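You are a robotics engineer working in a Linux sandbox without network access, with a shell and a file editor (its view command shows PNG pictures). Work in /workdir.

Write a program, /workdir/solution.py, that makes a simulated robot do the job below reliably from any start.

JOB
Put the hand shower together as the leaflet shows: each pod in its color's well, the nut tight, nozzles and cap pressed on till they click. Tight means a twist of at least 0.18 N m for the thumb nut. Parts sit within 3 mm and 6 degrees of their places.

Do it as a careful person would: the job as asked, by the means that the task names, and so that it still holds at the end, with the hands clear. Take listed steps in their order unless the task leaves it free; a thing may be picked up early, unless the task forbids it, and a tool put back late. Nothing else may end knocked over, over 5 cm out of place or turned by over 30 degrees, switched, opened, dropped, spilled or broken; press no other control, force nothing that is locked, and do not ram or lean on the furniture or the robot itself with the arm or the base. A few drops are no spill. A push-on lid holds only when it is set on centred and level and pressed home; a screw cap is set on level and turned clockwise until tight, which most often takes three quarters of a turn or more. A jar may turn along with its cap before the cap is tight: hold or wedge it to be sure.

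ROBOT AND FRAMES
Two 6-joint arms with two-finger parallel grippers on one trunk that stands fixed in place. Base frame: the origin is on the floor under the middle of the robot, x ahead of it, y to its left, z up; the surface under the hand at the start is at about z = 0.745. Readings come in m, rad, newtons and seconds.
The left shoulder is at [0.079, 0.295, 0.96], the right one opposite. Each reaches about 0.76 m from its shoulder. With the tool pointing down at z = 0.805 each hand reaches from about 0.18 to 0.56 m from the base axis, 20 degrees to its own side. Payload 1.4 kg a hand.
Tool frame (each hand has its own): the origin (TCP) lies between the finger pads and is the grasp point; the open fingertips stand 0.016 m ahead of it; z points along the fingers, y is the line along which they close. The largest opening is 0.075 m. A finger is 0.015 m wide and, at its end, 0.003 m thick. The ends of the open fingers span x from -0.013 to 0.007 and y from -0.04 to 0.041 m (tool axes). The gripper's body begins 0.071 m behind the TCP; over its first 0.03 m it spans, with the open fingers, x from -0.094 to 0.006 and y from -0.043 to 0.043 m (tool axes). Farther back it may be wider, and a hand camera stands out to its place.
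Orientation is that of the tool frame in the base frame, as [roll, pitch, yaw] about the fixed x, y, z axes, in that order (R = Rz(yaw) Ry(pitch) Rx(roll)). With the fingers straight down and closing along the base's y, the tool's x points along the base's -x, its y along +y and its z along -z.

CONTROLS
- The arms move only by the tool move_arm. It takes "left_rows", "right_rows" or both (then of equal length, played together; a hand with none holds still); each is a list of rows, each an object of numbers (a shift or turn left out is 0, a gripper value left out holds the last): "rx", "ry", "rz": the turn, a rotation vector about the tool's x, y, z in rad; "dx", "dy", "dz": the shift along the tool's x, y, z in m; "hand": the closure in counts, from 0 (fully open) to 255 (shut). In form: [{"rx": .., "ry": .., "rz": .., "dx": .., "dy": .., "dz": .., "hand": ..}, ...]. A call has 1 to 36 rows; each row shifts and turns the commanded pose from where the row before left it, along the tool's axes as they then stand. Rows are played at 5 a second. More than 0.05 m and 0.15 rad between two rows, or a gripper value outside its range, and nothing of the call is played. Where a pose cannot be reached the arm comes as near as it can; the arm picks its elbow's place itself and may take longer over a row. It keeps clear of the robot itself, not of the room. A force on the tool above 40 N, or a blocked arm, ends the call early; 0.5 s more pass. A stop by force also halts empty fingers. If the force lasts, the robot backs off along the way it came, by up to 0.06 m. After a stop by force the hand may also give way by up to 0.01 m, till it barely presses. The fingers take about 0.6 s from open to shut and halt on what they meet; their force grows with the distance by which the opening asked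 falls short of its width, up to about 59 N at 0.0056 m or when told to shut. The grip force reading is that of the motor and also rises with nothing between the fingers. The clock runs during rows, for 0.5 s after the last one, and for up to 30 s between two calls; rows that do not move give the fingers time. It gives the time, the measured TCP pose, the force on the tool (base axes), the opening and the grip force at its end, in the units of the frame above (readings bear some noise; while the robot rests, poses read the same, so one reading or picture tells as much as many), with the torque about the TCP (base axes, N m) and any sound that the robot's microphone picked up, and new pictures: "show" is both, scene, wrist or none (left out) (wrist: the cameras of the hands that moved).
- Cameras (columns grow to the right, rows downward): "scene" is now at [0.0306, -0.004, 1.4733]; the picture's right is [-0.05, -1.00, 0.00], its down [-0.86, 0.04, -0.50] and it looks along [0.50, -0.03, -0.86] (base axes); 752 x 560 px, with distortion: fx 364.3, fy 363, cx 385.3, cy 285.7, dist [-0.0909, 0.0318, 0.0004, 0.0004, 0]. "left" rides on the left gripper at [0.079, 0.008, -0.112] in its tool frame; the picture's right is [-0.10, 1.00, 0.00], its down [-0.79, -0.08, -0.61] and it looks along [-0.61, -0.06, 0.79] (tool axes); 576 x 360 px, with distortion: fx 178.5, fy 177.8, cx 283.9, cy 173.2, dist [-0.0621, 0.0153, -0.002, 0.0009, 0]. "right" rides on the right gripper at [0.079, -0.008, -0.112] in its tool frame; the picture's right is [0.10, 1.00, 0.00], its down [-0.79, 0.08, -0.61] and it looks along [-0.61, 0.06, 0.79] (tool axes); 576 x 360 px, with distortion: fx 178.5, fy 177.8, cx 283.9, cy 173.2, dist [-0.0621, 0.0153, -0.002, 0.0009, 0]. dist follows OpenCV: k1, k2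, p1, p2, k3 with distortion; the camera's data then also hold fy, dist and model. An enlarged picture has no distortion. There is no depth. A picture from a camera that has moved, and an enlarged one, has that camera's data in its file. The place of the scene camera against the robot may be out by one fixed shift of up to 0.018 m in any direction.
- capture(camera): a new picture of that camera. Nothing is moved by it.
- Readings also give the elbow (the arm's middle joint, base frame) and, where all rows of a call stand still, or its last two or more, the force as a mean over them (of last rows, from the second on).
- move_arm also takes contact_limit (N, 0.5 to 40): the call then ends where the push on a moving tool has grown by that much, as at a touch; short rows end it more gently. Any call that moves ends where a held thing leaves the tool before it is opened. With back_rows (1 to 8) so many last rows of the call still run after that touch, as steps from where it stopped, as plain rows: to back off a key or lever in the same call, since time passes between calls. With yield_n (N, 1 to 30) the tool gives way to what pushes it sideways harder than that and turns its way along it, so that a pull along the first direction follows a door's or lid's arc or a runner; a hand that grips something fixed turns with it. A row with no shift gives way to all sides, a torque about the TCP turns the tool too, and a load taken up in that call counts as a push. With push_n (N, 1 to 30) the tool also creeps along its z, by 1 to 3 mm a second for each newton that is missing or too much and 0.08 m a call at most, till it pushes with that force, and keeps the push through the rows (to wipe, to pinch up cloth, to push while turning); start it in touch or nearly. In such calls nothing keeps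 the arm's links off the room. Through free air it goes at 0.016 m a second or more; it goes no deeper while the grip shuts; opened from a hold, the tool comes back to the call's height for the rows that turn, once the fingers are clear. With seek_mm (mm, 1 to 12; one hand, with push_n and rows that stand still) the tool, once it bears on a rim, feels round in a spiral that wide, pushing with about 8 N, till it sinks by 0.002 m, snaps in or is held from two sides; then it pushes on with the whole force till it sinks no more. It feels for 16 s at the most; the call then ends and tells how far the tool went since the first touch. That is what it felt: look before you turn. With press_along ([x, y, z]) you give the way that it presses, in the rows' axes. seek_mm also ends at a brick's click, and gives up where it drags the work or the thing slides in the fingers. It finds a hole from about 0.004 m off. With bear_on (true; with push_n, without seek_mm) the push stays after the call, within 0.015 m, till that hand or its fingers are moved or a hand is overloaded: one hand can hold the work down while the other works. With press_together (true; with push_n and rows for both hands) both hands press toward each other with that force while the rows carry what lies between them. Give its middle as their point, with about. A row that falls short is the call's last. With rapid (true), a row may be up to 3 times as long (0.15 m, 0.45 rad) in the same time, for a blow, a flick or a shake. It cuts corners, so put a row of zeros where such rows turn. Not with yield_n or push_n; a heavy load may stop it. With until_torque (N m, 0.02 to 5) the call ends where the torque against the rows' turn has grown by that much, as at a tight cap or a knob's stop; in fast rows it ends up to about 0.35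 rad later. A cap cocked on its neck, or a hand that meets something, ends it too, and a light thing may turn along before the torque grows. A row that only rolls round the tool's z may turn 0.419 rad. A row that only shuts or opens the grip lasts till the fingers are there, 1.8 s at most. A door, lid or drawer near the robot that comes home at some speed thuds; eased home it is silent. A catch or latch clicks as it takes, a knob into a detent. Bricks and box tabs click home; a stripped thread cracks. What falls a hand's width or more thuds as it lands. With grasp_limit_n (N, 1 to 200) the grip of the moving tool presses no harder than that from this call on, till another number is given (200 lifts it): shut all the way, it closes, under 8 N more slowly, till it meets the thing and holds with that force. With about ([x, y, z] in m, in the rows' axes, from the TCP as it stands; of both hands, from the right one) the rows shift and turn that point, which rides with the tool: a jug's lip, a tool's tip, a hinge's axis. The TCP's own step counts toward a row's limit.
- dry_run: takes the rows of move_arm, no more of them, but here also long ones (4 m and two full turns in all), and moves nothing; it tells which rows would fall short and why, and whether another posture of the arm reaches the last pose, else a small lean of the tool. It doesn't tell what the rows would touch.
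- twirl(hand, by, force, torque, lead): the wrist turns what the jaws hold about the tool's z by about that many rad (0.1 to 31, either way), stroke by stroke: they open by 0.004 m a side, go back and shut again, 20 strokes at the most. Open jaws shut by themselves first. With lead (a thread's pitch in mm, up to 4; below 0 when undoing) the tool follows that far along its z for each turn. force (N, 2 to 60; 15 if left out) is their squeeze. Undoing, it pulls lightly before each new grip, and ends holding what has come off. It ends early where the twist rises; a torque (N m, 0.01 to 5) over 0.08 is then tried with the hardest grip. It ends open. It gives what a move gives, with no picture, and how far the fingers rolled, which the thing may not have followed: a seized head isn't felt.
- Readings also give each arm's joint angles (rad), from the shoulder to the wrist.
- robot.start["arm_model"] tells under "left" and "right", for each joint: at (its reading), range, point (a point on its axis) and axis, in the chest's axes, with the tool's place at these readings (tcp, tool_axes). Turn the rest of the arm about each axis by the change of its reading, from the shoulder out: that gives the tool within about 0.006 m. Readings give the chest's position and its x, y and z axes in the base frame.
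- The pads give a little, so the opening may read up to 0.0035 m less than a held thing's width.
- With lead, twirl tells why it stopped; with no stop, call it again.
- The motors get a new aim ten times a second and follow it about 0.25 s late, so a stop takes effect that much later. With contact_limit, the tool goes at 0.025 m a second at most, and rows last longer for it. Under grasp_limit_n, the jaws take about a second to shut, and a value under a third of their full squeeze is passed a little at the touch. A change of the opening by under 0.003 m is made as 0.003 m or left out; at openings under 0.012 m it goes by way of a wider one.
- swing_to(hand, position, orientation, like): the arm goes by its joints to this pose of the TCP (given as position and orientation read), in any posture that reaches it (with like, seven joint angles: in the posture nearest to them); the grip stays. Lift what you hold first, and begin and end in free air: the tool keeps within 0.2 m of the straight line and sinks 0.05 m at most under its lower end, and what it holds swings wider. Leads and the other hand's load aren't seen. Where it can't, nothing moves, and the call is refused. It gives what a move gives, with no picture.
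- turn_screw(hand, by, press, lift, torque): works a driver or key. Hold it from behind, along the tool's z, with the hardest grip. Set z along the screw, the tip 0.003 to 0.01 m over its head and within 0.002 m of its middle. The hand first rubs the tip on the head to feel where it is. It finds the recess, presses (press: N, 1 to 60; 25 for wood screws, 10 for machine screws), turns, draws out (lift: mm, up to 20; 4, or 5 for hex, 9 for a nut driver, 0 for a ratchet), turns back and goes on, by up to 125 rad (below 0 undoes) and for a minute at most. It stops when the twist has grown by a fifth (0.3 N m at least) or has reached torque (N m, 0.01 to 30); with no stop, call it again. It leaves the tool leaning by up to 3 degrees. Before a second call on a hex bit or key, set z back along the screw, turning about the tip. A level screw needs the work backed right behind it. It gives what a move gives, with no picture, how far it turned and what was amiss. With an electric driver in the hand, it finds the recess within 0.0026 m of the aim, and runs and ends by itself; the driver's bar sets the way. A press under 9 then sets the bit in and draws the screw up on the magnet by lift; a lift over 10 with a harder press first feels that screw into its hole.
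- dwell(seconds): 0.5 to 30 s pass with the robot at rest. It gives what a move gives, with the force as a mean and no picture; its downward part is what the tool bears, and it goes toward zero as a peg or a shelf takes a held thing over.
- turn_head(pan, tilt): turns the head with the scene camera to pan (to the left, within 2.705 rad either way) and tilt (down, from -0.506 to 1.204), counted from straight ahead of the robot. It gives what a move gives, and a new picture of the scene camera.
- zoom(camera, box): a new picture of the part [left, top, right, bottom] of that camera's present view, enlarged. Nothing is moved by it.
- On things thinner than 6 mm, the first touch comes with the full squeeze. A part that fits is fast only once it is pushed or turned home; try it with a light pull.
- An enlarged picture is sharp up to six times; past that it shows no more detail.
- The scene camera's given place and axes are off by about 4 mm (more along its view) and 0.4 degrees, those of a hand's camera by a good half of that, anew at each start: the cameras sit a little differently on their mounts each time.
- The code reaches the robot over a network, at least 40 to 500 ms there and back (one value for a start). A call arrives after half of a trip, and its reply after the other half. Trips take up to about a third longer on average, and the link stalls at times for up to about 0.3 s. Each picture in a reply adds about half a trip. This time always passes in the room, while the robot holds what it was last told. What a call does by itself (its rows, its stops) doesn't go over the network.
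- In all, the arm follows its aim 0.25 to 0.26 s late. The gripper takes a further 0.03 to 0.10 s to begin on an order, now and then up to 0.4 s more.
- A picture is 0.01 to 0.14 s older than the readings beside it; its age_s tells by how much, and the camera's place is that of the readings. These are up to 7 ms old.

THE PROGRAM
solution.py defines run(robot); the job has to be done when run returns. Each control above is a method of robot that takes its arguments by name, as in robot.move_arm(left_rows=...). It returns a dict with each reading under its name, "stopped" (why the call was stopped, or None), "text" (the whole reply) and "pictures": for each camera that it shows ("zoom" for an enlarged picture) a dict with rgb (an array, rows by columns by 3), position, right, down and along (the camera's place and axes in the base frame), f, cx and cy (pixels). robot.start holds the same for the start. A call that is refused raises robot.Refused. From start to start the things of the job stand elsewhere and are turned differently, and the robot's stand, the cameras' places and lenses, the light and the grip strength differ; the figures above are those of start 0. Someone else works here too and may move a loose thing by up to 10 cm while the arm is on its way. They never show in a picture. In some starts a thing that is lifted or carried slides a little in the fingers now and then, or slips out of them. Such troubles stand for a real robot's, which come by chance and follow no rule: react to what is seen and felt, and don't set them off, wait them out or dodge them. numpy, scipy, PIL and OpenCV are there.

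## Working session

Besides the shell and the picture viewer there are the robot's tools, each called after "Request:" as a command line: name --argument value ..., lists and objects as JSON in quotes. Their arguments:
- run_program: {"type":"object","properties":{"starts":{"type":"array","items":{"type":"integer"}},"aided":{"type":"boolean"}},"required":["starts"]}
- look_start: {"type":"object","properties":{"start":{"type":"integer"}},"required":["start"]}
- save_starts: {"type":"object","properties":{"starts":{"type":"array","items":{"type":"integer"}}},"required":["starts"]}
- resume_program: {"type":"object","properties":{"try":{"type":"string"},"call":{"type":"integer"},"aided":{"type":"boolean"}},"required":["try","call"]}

Start 0 reads:
clock: 0.0
left_position: [0.3307, 0.2185, 0.9743]
left_orientation: [3.134, 0.005, 3.133]
left_force: [-0.3, 0.2, 0.3]
left_wrist_torque: [0.0, 0.03, 0.01]
left_width: 0.075
left_grip_force: 0.0
left_joint angles: [0.258, 0.199, 0.0, 1.628, 1.312, 1.578, 0.251]
left_elbow: [0.1301, 0.282, 1.2188]
right_position: [0.2643, -0.0699, 0.9758]
right_orientation: [-3.14, 0.007, -3.133]
right_force: [0.4, -0.6, 0.0]
right_wrist_torque: [-0.02, 0.03, 0.0]
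right_width: 0.075
right_grip_force: 0.1
right_joint angles: [0.75, 0.251, 0.0, 1.557, 1.328, 1.576, 0.742]
right_elbow: [0.123, -0.2419, 1.216]
chest position: [-0.0, 0.0, 0.9599]
chest axes: [[1.0, 0.0, 0.0], [0.0, 1.0, 0.0], [0.0, 0.0, 1.0]]
head pan, tilt: [-0.052, 1.042]
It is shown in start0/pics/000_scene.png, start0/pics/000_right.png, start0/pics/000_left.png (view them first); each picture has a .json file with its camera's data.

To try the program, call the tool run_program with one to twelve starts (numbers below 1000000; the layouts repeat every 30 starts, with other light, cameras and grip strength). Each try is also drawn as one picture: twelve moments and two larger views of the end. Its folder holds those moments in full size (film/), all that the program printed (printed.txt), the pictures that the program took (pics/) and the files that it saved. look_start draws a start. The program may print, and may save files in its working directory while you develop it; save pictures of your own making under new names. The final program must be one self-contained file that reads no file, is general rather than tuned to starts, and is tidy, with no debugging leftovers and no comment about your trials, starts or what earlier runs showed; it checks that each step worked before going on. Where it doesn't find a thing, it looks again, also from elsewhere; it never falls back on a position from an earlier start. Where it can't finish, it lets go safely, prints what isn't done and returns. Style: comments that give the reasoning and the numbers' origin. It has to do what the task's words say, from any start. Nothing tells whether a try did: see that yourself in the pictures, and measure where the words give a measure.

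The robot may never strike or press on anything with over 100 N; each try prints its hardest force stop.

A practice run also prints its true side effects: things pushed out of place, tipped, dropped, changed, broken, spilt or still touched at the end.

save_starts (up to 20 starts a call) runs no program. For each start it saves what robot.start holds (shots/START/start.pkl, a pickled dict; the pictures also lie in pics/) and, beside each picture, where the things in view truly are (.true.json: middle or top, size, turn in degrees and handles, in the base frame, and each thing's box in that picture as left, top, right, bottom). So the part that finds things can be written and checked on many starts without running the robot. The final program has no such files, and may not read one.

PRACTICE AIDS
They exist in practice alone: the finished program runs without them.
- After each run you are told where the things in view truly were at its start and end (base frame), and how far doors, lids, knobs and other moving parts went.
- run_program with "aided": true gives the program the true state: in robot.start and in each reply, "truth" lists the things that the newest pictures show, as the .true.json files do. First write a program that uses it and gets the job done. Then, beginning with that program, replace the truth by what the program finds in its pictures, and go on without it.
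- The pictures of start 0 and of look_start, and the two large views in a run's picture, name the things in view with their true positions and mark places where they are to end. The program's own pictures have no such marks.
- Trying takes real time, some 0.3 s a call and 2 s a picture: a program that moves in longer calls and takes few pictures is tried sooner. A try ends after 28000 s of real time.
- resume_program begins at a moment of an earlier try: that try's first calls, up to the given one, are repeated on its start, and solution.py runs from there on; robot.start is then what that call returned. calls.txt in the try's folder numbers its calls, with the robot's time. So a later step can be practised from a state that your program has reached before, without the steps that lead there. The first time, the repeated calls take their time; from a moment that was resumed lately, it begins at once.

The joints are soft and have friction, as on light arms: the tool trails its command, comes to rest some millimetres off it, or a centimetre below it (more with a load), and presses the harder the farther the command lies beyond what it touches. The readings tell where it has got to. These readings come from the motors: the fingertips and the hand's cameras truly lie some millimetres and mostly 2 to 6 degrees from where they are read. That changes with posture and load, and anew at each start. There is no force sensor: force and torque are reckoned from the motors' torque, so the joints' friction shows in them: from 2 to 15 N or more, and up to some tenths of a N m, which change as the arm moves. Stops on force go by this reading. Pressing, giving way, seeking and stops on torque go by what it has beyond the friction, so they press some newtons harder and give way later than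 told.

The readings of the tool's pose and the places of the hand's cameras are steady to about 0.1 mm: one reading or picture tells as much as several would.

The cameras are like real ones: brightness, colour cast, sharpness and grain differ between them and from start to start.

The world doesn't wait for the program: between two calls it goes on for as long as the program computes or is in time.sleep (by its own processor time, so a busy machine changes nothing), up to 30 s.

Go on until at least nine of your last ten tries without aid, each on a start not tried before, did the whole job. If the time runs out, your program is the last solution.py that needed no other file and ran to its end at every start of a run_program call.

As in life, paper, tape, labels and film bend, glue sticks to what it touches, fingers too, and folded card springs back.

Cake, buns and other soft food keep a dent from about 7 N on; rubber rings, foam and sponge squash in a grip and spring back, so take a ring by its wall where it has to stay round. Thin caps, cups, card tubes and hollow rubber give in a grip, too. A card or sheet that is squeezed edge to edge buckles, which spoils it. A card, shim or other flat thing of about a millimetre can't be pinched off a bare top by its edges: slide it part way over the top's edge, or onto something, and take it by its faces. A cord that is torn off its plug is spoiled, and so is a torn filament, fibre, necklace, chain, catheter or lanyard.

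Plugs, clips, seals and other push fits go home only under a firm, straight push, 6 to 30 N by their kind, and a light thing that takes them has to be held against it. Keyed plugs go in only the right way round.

```bash
cd /workdir; ls -laR . | head -50; nproc; free -g; python3 -c "import numpy, scipy, cv2, PIL; print(numpy.__version__, scipy.__version__, cv2.__version__, PIL.__version__)"; cat start0/pics/*.json
```

```text
.:
total 16
drwxr-xr-x  4 agent agent 4096 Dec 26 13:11 .
drwxr-xr-x 22 root  root  4096 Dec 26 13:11 ..
drwxr-xr-x  2 agent agent 4096 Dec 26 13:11 pics
drwxr-xr-x  3 agent agent 4096 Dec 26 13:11 start0

./pics:
total 8
drwxr-xr-x 2 agent agent 4096 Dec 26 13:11 .
drwxr-xr-x 4 agent agent 4096 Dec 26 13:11 ..

./start0:
total 12
drwxr-xr-x 3 agent agent 4096 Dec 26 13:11 .
drwxr-xr-x 4 agent agent 4096 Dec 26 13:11 ..
drwxr-xr-x 2 agent agent 4096 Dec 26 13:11 pics

./start0/pics:
total 1036
drwxr-xr-x 2 agent agent   4096 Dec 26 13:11 .
drwxr-xr-x 3 agent agent   4096 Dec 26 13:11 ..
-rw-r--r-- 1 agent agent    276 Jan  1  1970 000_left.json
-rw-r--r-- 1 agent agent 289458 Jan  1  1970 000_left.png
-rw-r--r-- 1 agent agent    274 Jan  1  1970 000_right.json
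-rw-r--r-- 1 agent agent 262081 Jan  1  1970 000_right.png
-rw-r--r-- 1 agent agent    276 Jan  1  1970 000_scene.json
-rw-r--r-- 1 agent agent 485633 Jan  1  1970 000_scene.png
2
               total        used        free      shared  buff/cache   available
Mem:               3           0           3           0           0           3
Swap:              0           0           0
2.3.5 1.16.1 4.12.0 12.3.0
{"position": [0.2502, 0.2255, 1.0861], "right": [0.1052, 0.9945, 0.0068], "down": [0.784, -0.0872, 0.6147], "along": [0.6118, -0.0593, -0.7887], "f": 178.5, "cx": 283.9, "cy": 173.2, "fy": 177.8, "dist": [-0.0621, 0.0153, -0.002, 0.0009, 0], "model": "radial", "age_s": 0.117}{"position": [0.1841, -0.0799, 1.0871], "right": [-0.1064, 0.9943, -0.002], "down": [0.7829, 0.085, 0.6164], "along": [0.613, 0.064, -0.7874], "f": 178.5, "cx": 283.9, "cy": 173.2, "fy": 177.8, "dist": [-0.0621, 0.0153, -0.002, 0.0009, 0], "model": "radial", "age_s": 0.105}{"position": [0.0306, -0.004, 1.4733], "right": [-0.0516, -0.9987, 0.0], "down": [-0.8622, 0.0446, -0.5046], "along": [0.5039, -0.0261, -0.8634], "f": 364.3, "cx": 385.3, "cy": 285.7, "fy": 363.0, "dist": [-0.0909, 0.0318, 0.0004, 0.0004, 0], "model": "radial", "age_s": 0.11}
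```

View /workdir/start0/pics/000_scene.png

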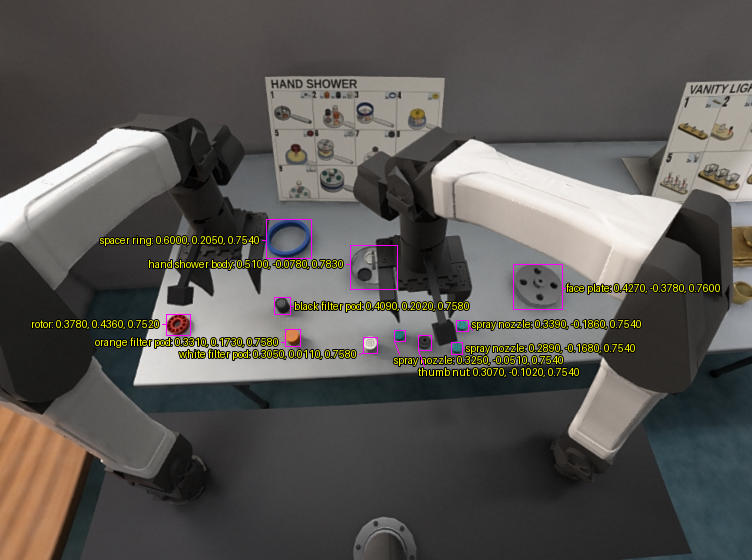

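View /workdir/start0/pics/000_right.png

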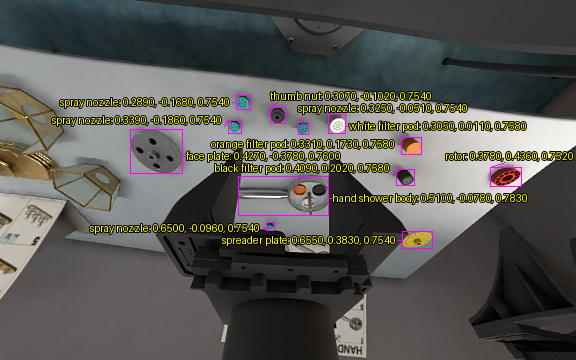

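View /workdir/start0/pics/000_left.png

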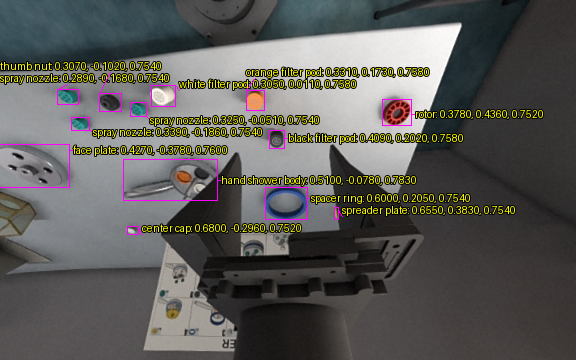

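Request:
save_starts --starts '[0,1,2,3,4,5,6,7,8,9,10,11,12,13,14,15,16,17,18,19]'

```text
shots/0: start.pkl, pics/000_scene.true.json, pics/000_right.true.json, pics/000_left.true.json
shots/1: start.pkl, pics/000_scene.true.json, pics/000_right.true.json, pics/000_left.true.json
shots/2: start.pkl, pics/000_scene.true.json, pics/000_right.true.json, pics/000_left.true.json
shots/3: start.pkl, pics/000_scene.true.json, pics/000_right.true.json, pics/000_left.true.json
shots/4: start.pkl, pics/000_scene.true.json, pics/000_right.true.json, pics/000_left.true.json
shots/5: start.pkl, pics/000_scene.true.json, pics/000_right.true.json, pics/000_left.true.json
shots/6: start.pkl, pics/000_scene.true.json, pics/000_right.true.json, pics/000_left.true.json
shots/7: start.pkl, pics/000_scene.true.json, pics/000_right.true.json, pics/000_left.true.json
shots/8: start.pkl, pics/000_scene.true.json, pics/000_right.true.json, pics/000_left.true.json
shots/9: start.pkl, pics/000_scene.true.json, pics/000_right.true.json, pics/000_left.true.json
shots/10: start.pkl, pics/000_scene.true.json, pics/000_right.true.json, pics/000_left.true.json
shots/11: start.pkl, pics/000_scene.true.json, pics/000_right.true.json, pics/000_left.true.json
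shots/12: start.pkl, pics/000_scene.true.json, pics/000_right.true.json, pics/000_left.true.json
shots/13: start.pkl, pics/000_scene.true.json, pics/000_right.true.json, pics/000_left.true.json
shots/14: start.pkl, pics/000_scene.true.json, pics/000_right.true.json, pics/000_left.true.json
shots/15: start.pkl, pics/000_scene.true.json, pics/000_right.true.json, pics/000_left.true.json
shots/16: start.pkl, pics/000_scene.true.json, pics/000_right.true.json, pics/000_left.true.json
shots/17: start.pkl, pics/000_scene.true.json, pics/000_right.true.json, pics/000_left.true.json
shots/18: start.pkl, pics/000_scene.true.json, pics/000_right.true.json, pics/000_left.true.json
shots/19: start.pkl, pics/000_scene.true.json, pics/000_right.true.json, pics/000_left.true.json
```

Request:
save_starts --starts '[20,21,22,23,24,25,26,27,28,29]'

```text
shots/20: start.pkl, pics/000_scene.true.json, pics/000_right.true.json, pics/000_left.true.json
shots/21: start.pkl, pics/000_scene.true.json, pics/000_right.true.json, pics/000_left.true.json
shots/22: start.pkl, pics/000_scene.true.json, pics/000_right.true.json, pics/000_left.true.json
shots/23: start.pkl, pics/000_scene.true.json, pics/000_right.true.json, pics/000_left.true.json
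shots/24: start.pkl, pics/000_scene.true.json, pics/000_right.true.json, pics/000_left.true.json
shots/25: start.pkl, pics/000_scene.true.json, pics/000_right.true.json, pics/000_left.true.json
shots/26: start.pkl, pics/000_scene.true.json, pics/000_right.true.json, pics/000_left.true.json
shots/27: start.pkl, pics/000_scene.true.json, pics/000_right.true.json, pics/000_left.true.json
shots/28: start.pkl, pics/000_scene.true.json, pics/000_right.true.json, pics/000_left.true.json
shots/29: start.pkl, pics/000_scene.true.json, pics/000_right.true.json, pics/000_left.true.json
```

```bash
cd /workdir; ls -R shots/0; cat shots/0/pics/000_scene.true.json; python3 -c "
import pickle
s=pickle.load(open('shots/0/start.pkl','rb'))
for k,v in s.items():
    if k=='pictures':
        for c,p in v.items(): print(c,{a:(b if a!='rgb' else b.shape) for a,b in p.items()})
    else: print(k,repr(v))
"
```

```text
shots/0:
pics
start.pkl

shots/0/pics:
000_left.json
000_left.png
000_left.true.json
000_right.json
000_right.png
000_right.true.json
000_scene.json
000_scene.png
000_scene.true.json
{"time_s": 0.0, "things": [{"name": "hand shower body", "centre": [0.51, -0.078, 0.783], "size": [0.259, 0.11, 0.076], "yaw": -82.0, "tilt": 0, "foot_top_z": [0.745, 0.821], "box": [350, 245, 397, 289]}, {"name": "white filter pod", "centre": [0.305, 0.011, 0.758], "size": [0.028, 0.028, 0.026], "yaw": -67.0, "tilt": 0, "foot_top_z": [0.745, 0.771], "box": [363, 337, 377, 353]}, {"name": "black filter pod", "centre": [0.409, 0.202, 0.758], "size": [0.028, 0.028, 0.026], "yaw": 65.0, "tilt": 0, "foot_top_z": [0.745, 0.771], "box": [274, 297, 290, 314]}, {"name": "orange filter pod", "centre": [0.331, 0.173, 0.758], "size": [0.028, 0.028, 0.026], "yaw": 130.0, "tilt": 0, "foot_top_z": [0.745, 0.771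], "box": [285, 329, 300, 346]}, {"name": "spacer ring", "centre": [0.6, 0.205, 0.754], "size": [0.109, 0.109, 0.019], "yaw": 47.0, "tilt": 0, "foot_top_z": [0.745, 0.764], "box": [266, 219, 311, 258]}, {"name": "spreader plate", "centre": [0.655, 0.383, 0.754], "size": [0.086, 0.086, 0.017], "yaw": -4.0, "tilt": 0, "foot_top_z": [0.745, 0.762]}, {"name": "rotor", "centre": [0.378, 0.436, 0.752], "size": [0.046, 0.046, 0.014], "yaw": -178.0, "tilt": 0, "foot_top_z": [0.745, 0.758], "box": [166, 314, 190, 335]}, {"name": "face plate", "centre": [0.427, -0.378, 0.76], "size": [0.11, 0.11, 0.03], "yaw": -101.0, "tilt": 0, "foot_top_z": [0.745, 0.775], "box": [513, 264, 562, 309]}, {"name": "spray nozzle", "centre": [0.325, -0.051, 0.754], "size": [0.022, 0.022, 0.017], "yaw": 175.0, "tilt": 0, "foot_top_z": [0.745, 0.762], "box": [394, 330, 405, 341]}, {"name": "spray nozzle", "centre": [0.339, -0.186, 0.754], "size": [0.022, 0.022, 0.017], "yaw": 107.0, "tilt": 0, "foot_top_z": [0.745, 0.762], "box": [456, 320, 468, 331]}, {"name": "spray nozzle", "centre": [0.289, -0.168, 0.754], "size": [0.022, 0.022, 0.017], "yaw": 170.0, "tilt": 0, "foot_top_z": [0.745, 0.762], "box": [451, 342, 462, 354]}, {"name": "spray nozzle", "centre": [0.65, -0.096, 0.754], "size": [0.022, 0.022, 0.017], "yaw": 117.0, "tilt": 0, "foot_top_z": [0.745, 0.762]}, {"name": "thumb nut", "centre": [0.307, -0.102, 0.754], "size": [0.027, 0.027, 0.018], "yaw": -84.0, "tilt": 0, "foot_top_z": [0.745, 0.763], "box": [418, 335, 431, 350]}, {"name": "center cap", "centre": [0.68, -0.296, 0.752], "size": [0.025, 0.025, 0.015], "yaw": -70.0, "tilt": 0, "foot_top_z": [0.745, 0.76]}]}stopped None
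text 'clock: 0.0\nleft_position: [0.3307, 0.2185, 0.9743]\nleft_orientation: [3.134, 0.005, 3.133]\nleft_force: [-0.3, 0.2, 0.3]\nleft_wrist_torque: [0.0, 0.03, 0.01]\nleft_width: 0.075\nleft_grip_force: 0.0\nleft_joint angles: [0.258, 0.199, 0.0, 1.628, 1.312, 1.578, 0.251]\nleft_elbow: [0.1301, 0.282, 1.2188]\nright_position: [0.2643, -0.0699, 0.9758]\nright_orientation: [-3.14, 0.007, -3.133]\nright_force: [0.4, -0.6, 0.0]\nright_wrist_torque: [-0.02, 0.03, 0.0]\nright_width: 0.075\nright_grip_force: 0.1\nright_joint angles: [0.75, 0.251, 0.0, 1.557, 1.328, 1.576, 0.742]\nright_elbow: [0.123, -0.2419, 1.216]\nchest position: [-0.0, 0.0, 0.9599]\nchest axes: [[1.0, 0.0, 0.0], [0.0, 1.0, 0.0], [0.0, 0.0, 1.0]]\nhead pan, tilt: [-0.052, 1.042]'
clock 0.0
left_position [0.3307, 0.2185, 0.9743]
left_orientation [3.134, 0.005, 3.133]
left_force [-0.3, 0.2, 0.3]
left_wrist_torque [0.0, 0.03, 0.01]
left_width 0.075
left_grip_force 0.0
left_joint angles [0.258, 0.199, 0.0, 1.628, 1.312, 1.578, 0.251]
left_elbow [0.1301, 0.282, 1.2188]
right_position [0.2643, -0.0699, 0.9758]
right_orientation [-3.14, 0.007, -3.133]
right_force [0.4, -0.6, 0.0]
right_wrist_torque [-0.02, 0.03, 0.0]
right_width 0.075
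right_grip_force 0.1
right_joint angles [0.75, 0.251, 0.0, 1.557, 1.328, 1.576, 0.742]
right_elbow [0.123, -0.2419, 1.216]
chest position [-0.0, 0.0, 0.9599]
chest axes [[1.0, 0.0, 0.0], [0.0, 1.0, 0.0], [0.0, 0.0, 1.0]]
head pan, tilt [-0.052, 1.042]
scene {'position': array([ 0.0306, -0.004 ,  1.4733]), 'right': array([-0.0516, -0.9987,  0.    ]), 'down': array([-0.8622,  0.0446, -0.5046]), 'along': array([ 0.5039, -0.0261, -0.8634]), 'f': 364.3, 'cx': 385.3, 'cy': 285.7, 'fy': 363.0, 'dist': array([-0.0909,  0.0318,  0.0004,  0.0004,  0.    ]), 'model': 'radial', 'age_s': 0.11, 'rgb': (560, 752, 3)}
right {'position': array([ 0.1841, -0.0799,  1.0871]), 'right': array([-0.1064,  0.9943, -0.002 ]), 'down': array([0.7829, 0.085 , 0.6164]), 'along': array([ 0.613 ,  0.064 , -0.7874]), 'f': 178.5, 'cx': 283.9, 'cy': 173.2, 'fy': 177.8, 'dist': array([-0.0621,  0.0153, -0.002 ,  0.0009,  0.    ]), 'model': 'radial', 'age_s': 0.105, 'rgb': (360, 576, 3)}
left {'position': array([0.2502, 0.2255, 1.0861]), 'right': array([0.1052, 0.9945, 0.0068]), 'down': array([ 0.784 , -0.0872,  0.6147]), 'along': array([ 0.6118, -0.0593, -0.7887]), 'f': 178.5, 'cx': 283.9, 'cy': 173.2, 'fy': 177.8, 'dist': array([-0.0621,  0.0153, -0.002 ,  0.0009,  0.    ]), 'model': 'radial', 'age_s': 0.117, 'rgb': (360, 576, 3)}
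arm_model {'left': {'at': [0.25883, 0.19862, 0.0, 1.62822, 1.31214, 1.57865, 0.25045], 'range': [[-2.58309, 3.01942], [-1.53589, 2.05949], [0.0, 0.0], [0.03491, 3.05433], [-1.53589, 1.53589], [0.03491, 3.10669], [-2.05949, 2.05949]], 'point': [[0.06, 0.3, -0.0409], [0.0793, 0.2949, 0.0], [0.0793, 0.2949, 0.0], [0.1297, 0.2815, 0.2588], [0.3735, 0.217, 0.2548], [0.4119, 0.2068, 0.1809], [0.3739, 0.2172, 0.1455]], 'axis': [[0.0, 0.0, -1.0], [0.2559, 0.9667, 0.0], [0.0, 0.0, 0.0], [0.2559, 0.9667, 0.0], [0.2559, 0.9667, 0.0], [0.9667, -0.2559, 0.0026], [-0.0045, -0.0069, 1.0]], 'slides': [False, False, False, False, False, False, False], 'tcp': [0.3305, 0.2185, 0.0143], 'tool_axes': [[-1.0, 0.0084, -0.0045], [0.0083, 0.9999, 0.0069], [0.0045, 0.0069, -1.0]]}, 'right': {'at': [0.75084, 0.25098, 0.0, 1.55753, 1.32907, 1.57603, 0.74211], 'range': [[-2.58309, 3.01942], [-1.53589, 2.05949], [0.0, 0.0], [0.03491, 3.05433], [-1.53589, 1.53589], [0.03491, 3.10669], [-2.05949, 2.05949]], 'point': [[0.06, -0.3, -0.0409], [0.0746, -0.2863, 0.0], [0.0746, -0.2863, 0.0], [0.1225, -0.2416, 0.2557], [0.3069, -0.0695, 0.2564], [0.3361, -0.0424, 0.1825], [0.3074, -0.0694, 0.1471]], 'axis': [[0.0, 0.0, 1.0], [-0.6823, 0.7311, 0.0], [0.0, 0.0, 0.0], [-0.6823, 0.7311, 0.0], [-0.6823, 0.7311, 0.0], [-0.7311, -0.6823, -0.0041], [0.0066, -0.001, -1.0]], 'slides': [False, False, False, False, False, False, False], 'tcp': [0.2643, -0.0699, 0.0158], 'tool_axes': [[-0.9999, -0.0088, -0.0066], [-0.0088, 1.0, -0.0011], [0.0066, -0.001, -1.0]]}}
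```

```bash
cd /workdir; mkdir -p v; python3 -c "
from PIL import Image
for g in range(3):
    W=Image.new('RGB',(752*3//1,560*2))
    for i in range(6):
        im=Image.open(f'shots/{g*6+i}/pics/000_scene.png')
        W.paste(im,(752*(i%3),560*(i//3)))
    W.save(f'v/m{g}.png')
"
```

```text
(no output)
```

View /workdir/v/m0.png

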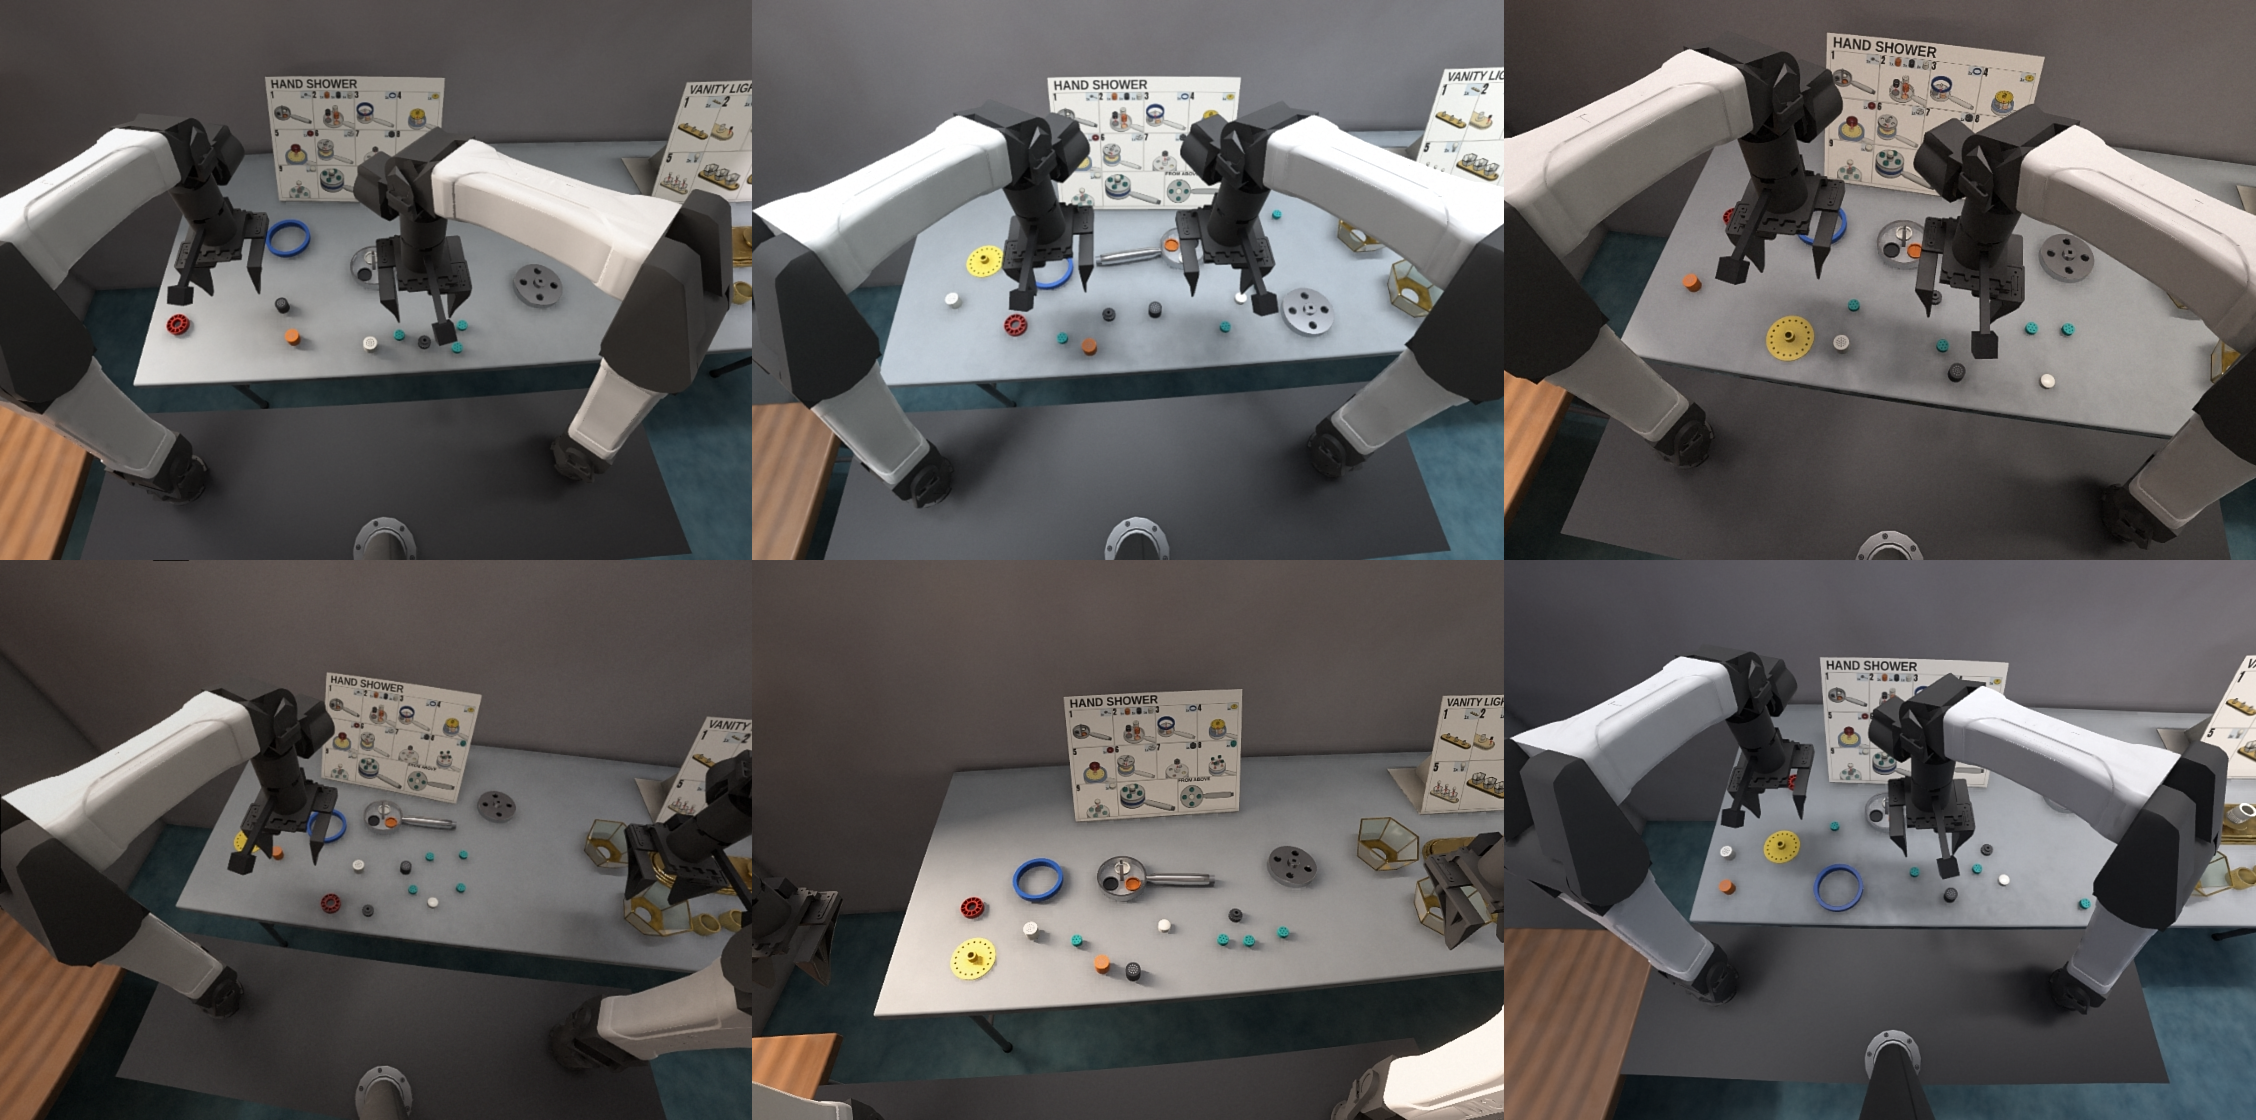

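```bash
cd /workdir; python3 -c "
import json,pickle
for s in range(30):
    seen={}
    for c in ('scene','left','right'):
        for t in json.load(open(f'shots/{s}/pics/000_{c}.true.json'))['things']:
            seen[(t['name'],tuple(t['centre']))]=t
    st=pickle.load(open(f'shots/{s}/start.pkl','rb'))
    print(s, len(seen), st['head pan, tilt'], st['pictures']['scene']['position'])
    print('   ', '; '.join(f\"{t['name'].split()[0][:5] if t['name']!='spray nozzle' else 'noz'} {t['centre'][0]:.2f},{t['centre'][1]:.2f}\"+(f\" z{t['foot_top_z'][0]} y{t['yaw']} s{t['size']}\" if 'body' in t['name'] else '')+(f\" T{t['tilt']}\" if t['tilt'] else '') for t in seen.values()))
"
```

```text
0 14 [-0.052, 1.042] [ 0.0306 -0.004   1.4733]
    hand 0.51,-0.08 z0.745 y-82.0 s[0.259, 0.11, 0.076]; white 0.30,0.01; black 0.41,0.20; orang 0.33,0.17; space 0.60,0.20; sprea 0.66,0.38; rotor 0.38,0.44; face 0.43,-0.38; noz 0.33,-0.05; noz 0.34,-0.19; noz 0.29,-0.17; noz 0.65,-0.10; thumb 0.31,-0.10; cente 0.68,-0.30
1 14 [-0.068, 1.051] [ 0.0297 -0.0051  1.4726]
    hand 0.52,-0.07 z0.745 y96.0 s[0.259, 0.11, 0.076]; white 0.42,0.37; black 0.37,-0.07; orang 0.30,0.07; space 0.49,0.17; sprea 0.53,0.32; rotor 0.36,0.23; face 0.34,-0.39; noz 0.32,0.13; noz 0.32,-0.21; noz 0.61,-0.39; noz 0.41,-0.30; thumb 0.37,0.03; cente 0.39,-0.25
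2 14 [0.143, 1.077] [0.0271 0.0105 1.4707]
    hand 0.52,-0.02 z0.745 y-84.0 s[0.259, 0.11, 0.076]; white 0.27,0.13; black 0.25,-0.07; orang 0.35,0.45; space 0.53,0.23; sprea 0.28,0.23; rotor 0.53,0.43; face 0.53,-0.28; noz 0.30,-0.05; noz 0.36,-0.28; noz 0.35,0.13; noz 0.36,-0.21; thumb 0.40,-0.02; cente 0.26,-0.23
3 16 [0.12, 1.002] [0.0333 0.0096 1.4765]
    hand 0.58,0.01 z0.745 y-91.0 s[0.259, 0.11, 0.076]; white 0.41,0.12; black 0.42,0.00; orang 0.42,0.34; space 0.53,0.23; sprea 0.46,0.44; rotor 0.30,0.17; face 0.66,-0.24; noz 0.38,-0.14; noz 0.48,-0.14; noz 0.36,-0.02; noz 0.46,-0.06; thumb 0.30,0.08; cente 0.34,-0.07; glass 0.37,-0.59; glass 0.55,-0.54
4 15 [-0.075, 0.867] [ 0.0435 -0.0068  1.4879]
    hand 0.56,-0.09 z0.745 y-96.0 s[0.259, 0.11, 0.076]; white 0.45,0.17; black 0.35,-0.02; orang 0.37,0.03; space 0.58,0.17; sprea 0.40,0.29; rotor 0.52,0.31; face 0.57,-0.41; noz 0.42,0.08; noz 0.39,-0.26; noz 0.40,-0.21; noz 0.41,-0.33; thumb 0.46,-0.25; cente 0.44,-0.09; glass 0.42,-0.69
5 15 [0.01, 1.1] [2.590e-02 7.000e-04 1.469e+00]
    hand 0.47,-0.05 z0.745 y-99.0 s[0.259, 0.11, 0.076]; white 0.36,0.40; black 0.26,-0.12; orang 0.27,0.38; space 0.28,0.12; sprea 0.38,0.27; rotor 0.57,0.27; face 0.54,-0.45; noz 0.32,-0.05; noz 0.44,0.15; noz 0.33,-0.19; noz 0.24,-0.43; thumb 0.38,-0.22; cente 0.30,-0.25; leafl 0.67,-0.04
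6 14 [0.009, 0.997] [3.430e-02 7.000e-04 1.477e+00]
    hand 0.55,-0.06 z0.745 y-79.0 s[0.259, 0.11, 0.076]; white 0.38,0.32; black 0.47,0.13; orang 0.37,0.10; space 0.60,0.17; sprea 0.71,0.38; rotor 0.43,0.41; face 0.62,-0.38; noz 0.51,-0.26; noz 0.43,-0.01; noz 0.67,-0.01; noz 0.56,-0.25; thumb 0.39,-0.22; cente 0.38,-0.34
7 14 [-0.246, 1.042] [ 0.0284 -0.0187  1.4733]
    hand 0.50,-0.22 z0.745 y-88.0 s[0.259, 0.11, 0.076]; white 0.57,0.18; black 0.39,0.18; orang 0.41,0.10; space 0.54,0.02; sprea 0.42,0.29; rotor 0.34,-0.03; face 0.41,-0.47; noz 0.34,0.11; noz 0.28,-0.10; noz 0.65,-0.38; noz 0.59,-0.22; thumb 0.41,-0.18; cente 0.31,-0.27
8 14 [-0.079, 1.037] [ 0.0309 -0.0061  1.4737]
    hand 0.55,-0.04 z0.745 y84.0 s[0.259, 0.11, 0.076]; white 0.43,-0.15; black 0.29,-0.22; orang 0.41,0.00; space 0.54,0.20; sprea 0.62,0.35; rotor 0.41,0.18; face 0.45,-0.28; noz 0.35,-0.00; noz 0.35,0.11; noz 0.60,-0.35; noz 0.30,-0.03; thumb 0.41,-0.10; cente 0.37,-0.16
9 14 [-0.147, 1.098] [ 0.0253 -0.0105  1.4692]
    hand 0.46,-0.11 z0.745 y-99.0 s[0.259, 0.11, 0.076]; white 0.56,0.30; black 0.49,0.19; orang 0.31,-0.09; space 0.39,0.12; sprea 0.36,0.36; rotor 0.25,0.17; face 0.51,-0.36; noz 0.32,-0.00; noz 0.26,-0.42; noz 0.28,0.04; noz 0.28,-0.19; thumb 0.32,-0.23; cente 0.57,-0.01
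10 14 [0.166, 1.07] [0.0274 0.0123 1.4712]
    hand 0.51,-0.03 z0.745 y95.0 s[0.259, 0.11, 0.076]; white 0.32,0.25; black 0.52,0.19; orang 0.32,0.10; space 0.59,0.30; sprea 0.38,0.43; rotor 0.30,0.18; face 0.51,-0.26; noz 0.39,0.05; noz 0.30,-0.25; noz 0.62,-0.03; noz 0.38,-0.30; thumb 0.38,-0.03; cente 0.54,-0.37
11 16 [0.122, 1.023] [0.0317 0.0096 1.4747]
    hand 0.54,-0.00 z0.745 y-85.0 s[0.259, 0.11, 0.076]; white 0.55,0.43; black 0.43,-0.06; orang 0.38,0.46; space 0.60,0.27; sprea 0.69,0.41; rotor 0.42,0.13; face 0.69,-0.27; noz 0.64,-0.10; noz 0.36,0.08; noz 0.43,-0.28; noz 0.36,-0.17; thumb 0.34,-0.08; cente 0.41,0.00; glass 0.42,-0.59; glass 0.59,-0.54
12 14 [0.194, 1.002] [0.0324 0.0154 1.4764]
    hand 0.56,-0.04 z0.745 y-84.0 s[0.259, 0.11, 0.076]; white 0.56,0.34; black 0.47,0.40; orang 0.44,0.15; space 0.57,0.22; sprea 0.80,0.33; rotor 0.42,0.29; face 0.62,-0.37; noz 0.42,0.09; noz 0.41,-0.08; noz 0.74,-0.04; noz 0.40,-0.03; thumb 0.53,-0.21; cente 0.59,-0.24
13 14 [-0.239, 0.852] [ 0.0422 -0.0215  1.4893]
    hand 0.56,-0.13 z0.745 y-84.0 s[0.259, 0.11, 0.076]; white 0.35,0.22; black 0.47,0.12; orang 0.43,-0.00; space 0.59,0.17; sprea 0.53,0.34; rotor 0.35,0.10; face 0.57,-0.37; noz 0.42,-0.29; noz 0.68,-0.26; noz 0.67,-0.14; noz 0.67,0.03; thumb 0.39,-0.08; cente 0.43,-0.41
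14 14 [-0.234, 0.904] [ 0.0388 -0.0202  1.4846]
    hand 0.54,-0.17 z0.745 y-98.0 s[0.259, 0.11, 0.076]; white 0.48,0.21; black 0.34,-0.21; orang 0.38,0.08; space 0.55,0.06; sprea 0.59,0.24; rotor 0.36,-0.06; face 0.55,-0.40; noz 0.38,-0.36; noz 0.40,-0.23; noz 0.40,-0.44; noz 0.41,-0.28; thumb 0.35,-0.44; cente 0.35,-0.51
15 14 [0.051, 1.025] [0.0319 0.004  1.4746]
    hand 0.63,-0.20 z0.745 y-86.0 s[0.259, 0.11, 0.076]; white 0.45,0.26; black 0.42,-0.26; orang 0.34,-0.14; space 0.55,0.12; sprea 0.38,0.09; rotor 0.35,-0.07; face 0.64,-0.41; noz 0.53,0.00; noz 0.42,-0.12; noz 0.47,-0.56; noz 0.47,-0.27; thumb 0.50,-0.22; cente 0.44,-0.17
16 14 [0.023, 1.052] [0.0298 0.0018 1.4725]
    hand 0.48,-0.09 z0.745 y-95.0 s[0.259, 0.11, 0.076]; white 0.31,0.21; black 0.59,0.04; orang 0.54,0.19; space 0.42,0.15; sprea 0.35,0.30; rotor 0.49,0.37; face 0.62,-0.37; noz 0.30,-0.09; noz 0.35,-0.01; noz 0.35,-0.39; noz 0.35,-0.26; thumb 0.43,-0.40; cente 0.40,-0.29
17 14 [-0.093, 1.04] [ 0.0305 -0.0071  1.4734]
    hand 0.49,-0.14 z0.745 y70.0 s[0.259, 0.11, 0.076]; white 0.58,0.03; black 0.33,-0.12; orang 0.43,0.38; space 0.59,0.20; sprea 0.53,0.35; rotor 0.31,-0.05; face 0.39,-0.46; noz 0.29,-0.25; noz 0.47,0.16; noz 0.56,-0.39; noz 0.33,0.21; thumb 0.50,-0.40; cente 0.36,-0.17
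18 14 [-0.161, 1.042] [ 0.0298 -0.0123  1.4733]
    hand 0.51,-0.09 z0.745 y-56.0 s[0.259, 0.11, 0.076]; white 0.32,0.25; black 0.44,0.11; orang 0.40,0.30; space 0.57,0.24; sprea 0.57,0.40; rotor 0.32,-0.03; face 0.49,-0.34; noz 0.34,0.14; noz 0.34,-0.29; noz 0.31,-0.23; noz 0.39,-0.28; thumb 0.29,-0.30; cente 0.31,-0.10
19 14 [0.063, 1.044] [0.0304 0.0048 1.4732]
    hand 0.54,-0.06 z0.745 y-87.0 s[0.259, 0.11, 0.076]; white 0.37,-0.11; black 0.38,0.12; orang 0.30,0.27; space 0.59,0.17; sprea 0.58,0.39; rotor 0.44,0.30; face 0.66,-0.34; noz 0.38,-0.20; noz 0.66,-0.15; noz 0.39,0.05; noz 0.35,-0.01; thumb 0.49,-0.23; cente 0.29,-0.09
20 16 [0.138, 0.85] [0.044  0.0125 1.4893]
    hand 0.55,0.00 z0.745 y-88.0 s[0.259, 0.11, 0.076]; white 0.44,-0.07; black 0.43,0.39; orang 0.40,0.09; space 0.62,0.27; sprea 0.54,0.42; rotor 0.40,0.23; face 0.64,-0.30; noz 0.42,0.04; noz 0.40,-0.01; noz 0.55,-0.22; noz 0.45,-0.01; thumb 0.71,-0.08; cente 0.48,-0.16; glass 0.47,-0.59; glass 0.65,-0.54
21 16 [0.065, 1.08] [0.0274 0.0048 1.4705]
    hand 0.48,0.04 z0.745 y-87.0 s[0.259, 0.11, 0.076]; white 0.48,0.24; black 0.35,-0.19; orang 0.27,-0.04; space 0.56,0.36; sprea 0.33,0.16; rotor 0.41,0.26; face 0.48,-0.31; noz 0.30,-0.16; noz 0.30,0.28; noz 0.54,-0.15; noz 0.49,-0.15; thumb 0.58,-0.04; cente 0.58,-0.10; glass 0.32,-0.65; glass 0.49,-0.58
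22 15 [0.007, 0.934] [3.9100e-02 7.0000e-04 1.4821e+00]
    hand 0.62,-0.14 z0.745 y-93.0 s[0.259, 0.11, 0.076]; white 0.35,-0.02; black 0.40,-0.41; orang 0.46,0.15; space 0.63,0.12; sprea 0.59,0.30; rotor 0.40,0.25; face 0.63,-0.37; noz 0.40,-0.30; noz 0.47,-0.46; noz 0.66,-0.46; noz 0.45,-0.21; thumb 0.53,-0.31; cente 0.41,-0.13; glass 0.42,-0.74
23 14 [-0.068, 1.068] [ 0.0284 -0.0051  1.4713]
    hand 0.48,-0.04 z0.745 y-93.0 s[0.259, 0.11, 0.076]; white 0.29,0.29; black 0.35,-0.13; orang 0.60,0.08; space 0.47,0.20; sprea 0.66,0.34; rotor 0.46,0.34; face 0.58,-0.29; noz 0.37,-0.05; noz 0.34,0.17; noz 0.34,-0.21; noz 0.34,-0.30; thumb 0.41,-0.32; cente 0.57,-0.04
24 14 [-0.171, 1.093] [ 0.0254 -0.0123  1.4695]
    hand 0.50,-0.14 z0.745 y94.0 s[0.259, 0.11, 0.076]; white 0.42,0.24; black 0.27,0.30; orang 0.47,0.34; space 0.48,0.07; sprea 0.31,0.17; rotor 0.30,-0.20; face 0.39,-0.36; noz 0.32,0.03; noz 0.30,-0.14; noz 0.39,-0.09; noz 0.62,-0.36; thumb 0.26,-0.32; cente 0.28,-0.07
25 14 [-0.059, 1.031] [ 0.0314 -0.0045  1.474 ]
    hand 0.55,0.06 z0.745 y-76.0 s[0.259, 0.11, 0.076]; white 0.38,0.33; black 0.55,-0.12; orang 0.39,0.01; space 0.63,0.31; sprea 0.65,0.47; rotor 0.45,0.28; face 0.75,-0.26; noz 0.39,0.24; noz 0.46,-0.23; noz 0.40,0.16; noz 0.37,-0.27; thumb 0.51,-0.24; cente 0.41,-0.09
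26 14 [0.054, 0.918] [0.0402 0.0047 1.4835]
    hand 0.52,-0.15 z0.745 y-87.0 s[0.259, 0.11, 0.076]; white 0.40,0.14; black 0.34,0.13; orang 0.54,0.35; space 0.51,0.07; sprea 0.59,0.22; rotor 0.41,0.23; face 0.57,-0.40; noz 0.29,-0.08; noz 0.31,-0.27; noz 0.64,-0.17; noz 0.31,-0.37; thumb 0.32,-0.43; cente 0.44,-0.46
27 16 [0.195, 1.115] [0.0231 0.0137 1.4679]
    hand 0.52,-0.03 z0.745 y-85.0 s[0.259, 0.11, 0.076]; white 0.39,0.00; black 0.58,0.36; orang 0.46,0.36; space 0.55,0.21; sprea 0.32,0.14; rotor 0.36,0.27; face 0.69,-0.31; noz 0.41,-0.12; noz 0.52,-0.23; noz 0.47,-0.21; noz 0.57,-0.20; thumb 0.32,-0.15; cente 0.43,-0.27; glass 0.37,-0.65; glass 0.55,-0.58
28 15 [-0.042, 0.841] [ 0.0453 -0.0037  1.4902]
    hand 0.59,-0.14 z0.745 y71.0 s[0.259, 0.11, 0.076]; white 0.46,0.19; black 0.55,0.23; orang 0.69,0.08; space 0.58,0.13; sprea 0.75,0.26; rotor 0.49,0.31; face 0.66,-0.47; noz 0.46,-0.29; noz 0.47,0.05; noz 0.50,-0.47; noz 0.43,-0.35; thumb 0.37,-0.33; cente 0.46,-0.17; glass 0.42,-0.74
29 13 [-0.019, 1.019] [ 0.0325 -0.0015  1.475 ]
    hand 0.56,-0.09 z0.745 y-97.0 s[0.259, 0.11, 0.076]; black 0.50,0.32; orang 0.35,0.17; space 0.52,0.12; sprea 0.40,0.28; rotor 0.41,0.02; face 0.49,-0.34; noz 0.66,0.08; noz 0.41,-0.23; noz 0.44,-0.44; noz 0.40,-0.32; thumb 0.34,-0.05; cente 0.33,-0.21
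```

```bash
cd /workdir; cat > solution.py <<'EOF'
import numpy as np
from PIL import Image
def run(robot):
    def z(name, box):
        r = robot.zoom(camera='scene', box=box)
        p = r['pictures']['zoom']
        print(name, {k:(v if k!='rgb' else v.shape) for k,v in p.items()}, r['clock'])
    z('leaf',[305,125,500,270])
    z('leaf1',[308,140,404,212])
    z('leaf2',[398,135,494,207])
    z('leaf3',[312,190,408,262])
    z('leaf4',[398,185,494,257])
    z('body',[335,275,470,365])
    z('body',[340,290,400,345])
    z('ring',[250,285,325,350])
    z('spreader',[185,365,260,430])
    z('rotor',[200,328,240,366])
    z('face',[505,275,575,335])
    z('pods',[335,385,400,430])
    z('noz',[460,340,545,395])
    z('cap',[395,350,430,380])
    print(robot.start.keys())
    print([t for t in robot.start['truth']])
    print(dir(robot))
EOF
```

```text
(no output)
```

Request:
run_program --starts '[4]' --aided true

```text
start 4: the program crashed; ended at 0 s after 1 calls; force stops 0; side effects: none; picture: runs/003_start4/film.png
truly, at the start (base frame, m): hand shower body middle [0.559, -0.088, 0.783], turned -96.0 degrees; white filter pod middle [0.447, 0.175, 0.758], turned 75.0 degrees; black filter pod middle [0.347, -0.023, 0.758], turned 151.0 degrees; orange filter pod middle [0.366, 0.034, 0.758], turned 61.0 degrees; spacer ring middle [0.576, 0.172, 0.754], turned -127.0 degrees; spreader plate middle [0.4, 0.288, 0.754], turned -154.0 degrees; rotor middle [0.515, 0.309, 0.752], turned -78.0 degrees; face plate middle [0.571, -0.405, 0.76], turned -28.0 degrees; spray nozzle middle [0.42, 0.083, 0.754], turned -26.0 degrees; spray nozzle middle [0.393, -0.257, 0.754], turned -145.0 degrees; spray nozzle middle [0.4, -0.206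, 0.754], turned 70.0 degrees; spray nozzle middle [0.406, -0.332, 0.754], turned 138.0 degrees; thumb nut middle [0.456, -0.246, 0.754], turned 124.0 degrees; center cap middle [0.443, -0.094, 0.752], turned 124.0 degrees; glass shade middle [0.42, -0.695, 0.775], turned -73.0 degrees
truly, at the end (base frame, m): hand shower body middle [0.559, -0.088, 0.783], turned -96.0 degrees; white filter pod middle [0.447, 0.175, 0.758], turned 75.0 degrees; black filter pod middle [0.347, -0.023, 0.758], turned 151.0 degrees; orange filter pod middle [0.366, 0.034, 0.758], turned 61.0 degrees; spacer ring middle [0.576, 0.172, 0.754], turned -127.0 degrees; spreader plate middle [0.4, 0.288, 0.754], turned -154.0 degrees; rotor middle [0.515, 0.309, 0.752], turned -78.0 degrees; face plate middle [0.571, -0.405, 0.76], turned -28.0 degrees; spray nozzle middle [0.42, 0.083, 0.754], turned -26.0 degrees; spray nozzle middle [0.393, -0.257, 0.754], turned -145.0 degrees; spray nozzle middle [0.4, -0.206, 0.754], turned 70.0 degrees; spray nozzle middle [0.406, -0.332, 0.754], turned 138.0 degrees; thumb nut middle [0.456, -0.246, 0.754], turned 124.0 degrees; center cap middle [0.443, -0.094, 0.752], turned 124.0 degrees; glass shade middle [0.42, -0.695, 0.775], turned -73.0 degrees
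Traceback (most recent call last):
  File "solution.py", line 8, in run
    z('leaf',[305,125,500,270])
    ~^^^^^^^^^^^^^^^^^^^^^^^^^^
  File "solution.py", line 7, in z
    print(name, {k:(v if k!='rgb' else v.shape) for k,v in p.items()}, r['clock'])
                                                                       ~^^^^^^^^^
KeyError: 'clock'
```

```bash
cd /workdir; sed -i "s/, r\['clock'\])/, list(r.keys()), r['text'])/" solution.py; ls -R runs | head -30
```

```text
runs:
003_start4

runs/003_start4:
calls.txt
film
film.png
pics
printed.txt
solution.py

runs/003_start4/film:
00_0s.png
01_0s.png
02_0s.png
03_0s.png
04_0s.png
05_0s.png
06_0s.png
07_0s.png
08_0s.png
09_0s.png
10_0s.png
11_0s.png

runs/003_start4/pics:
000_left.json
000_left.png
000_right.json
000_right.png
```

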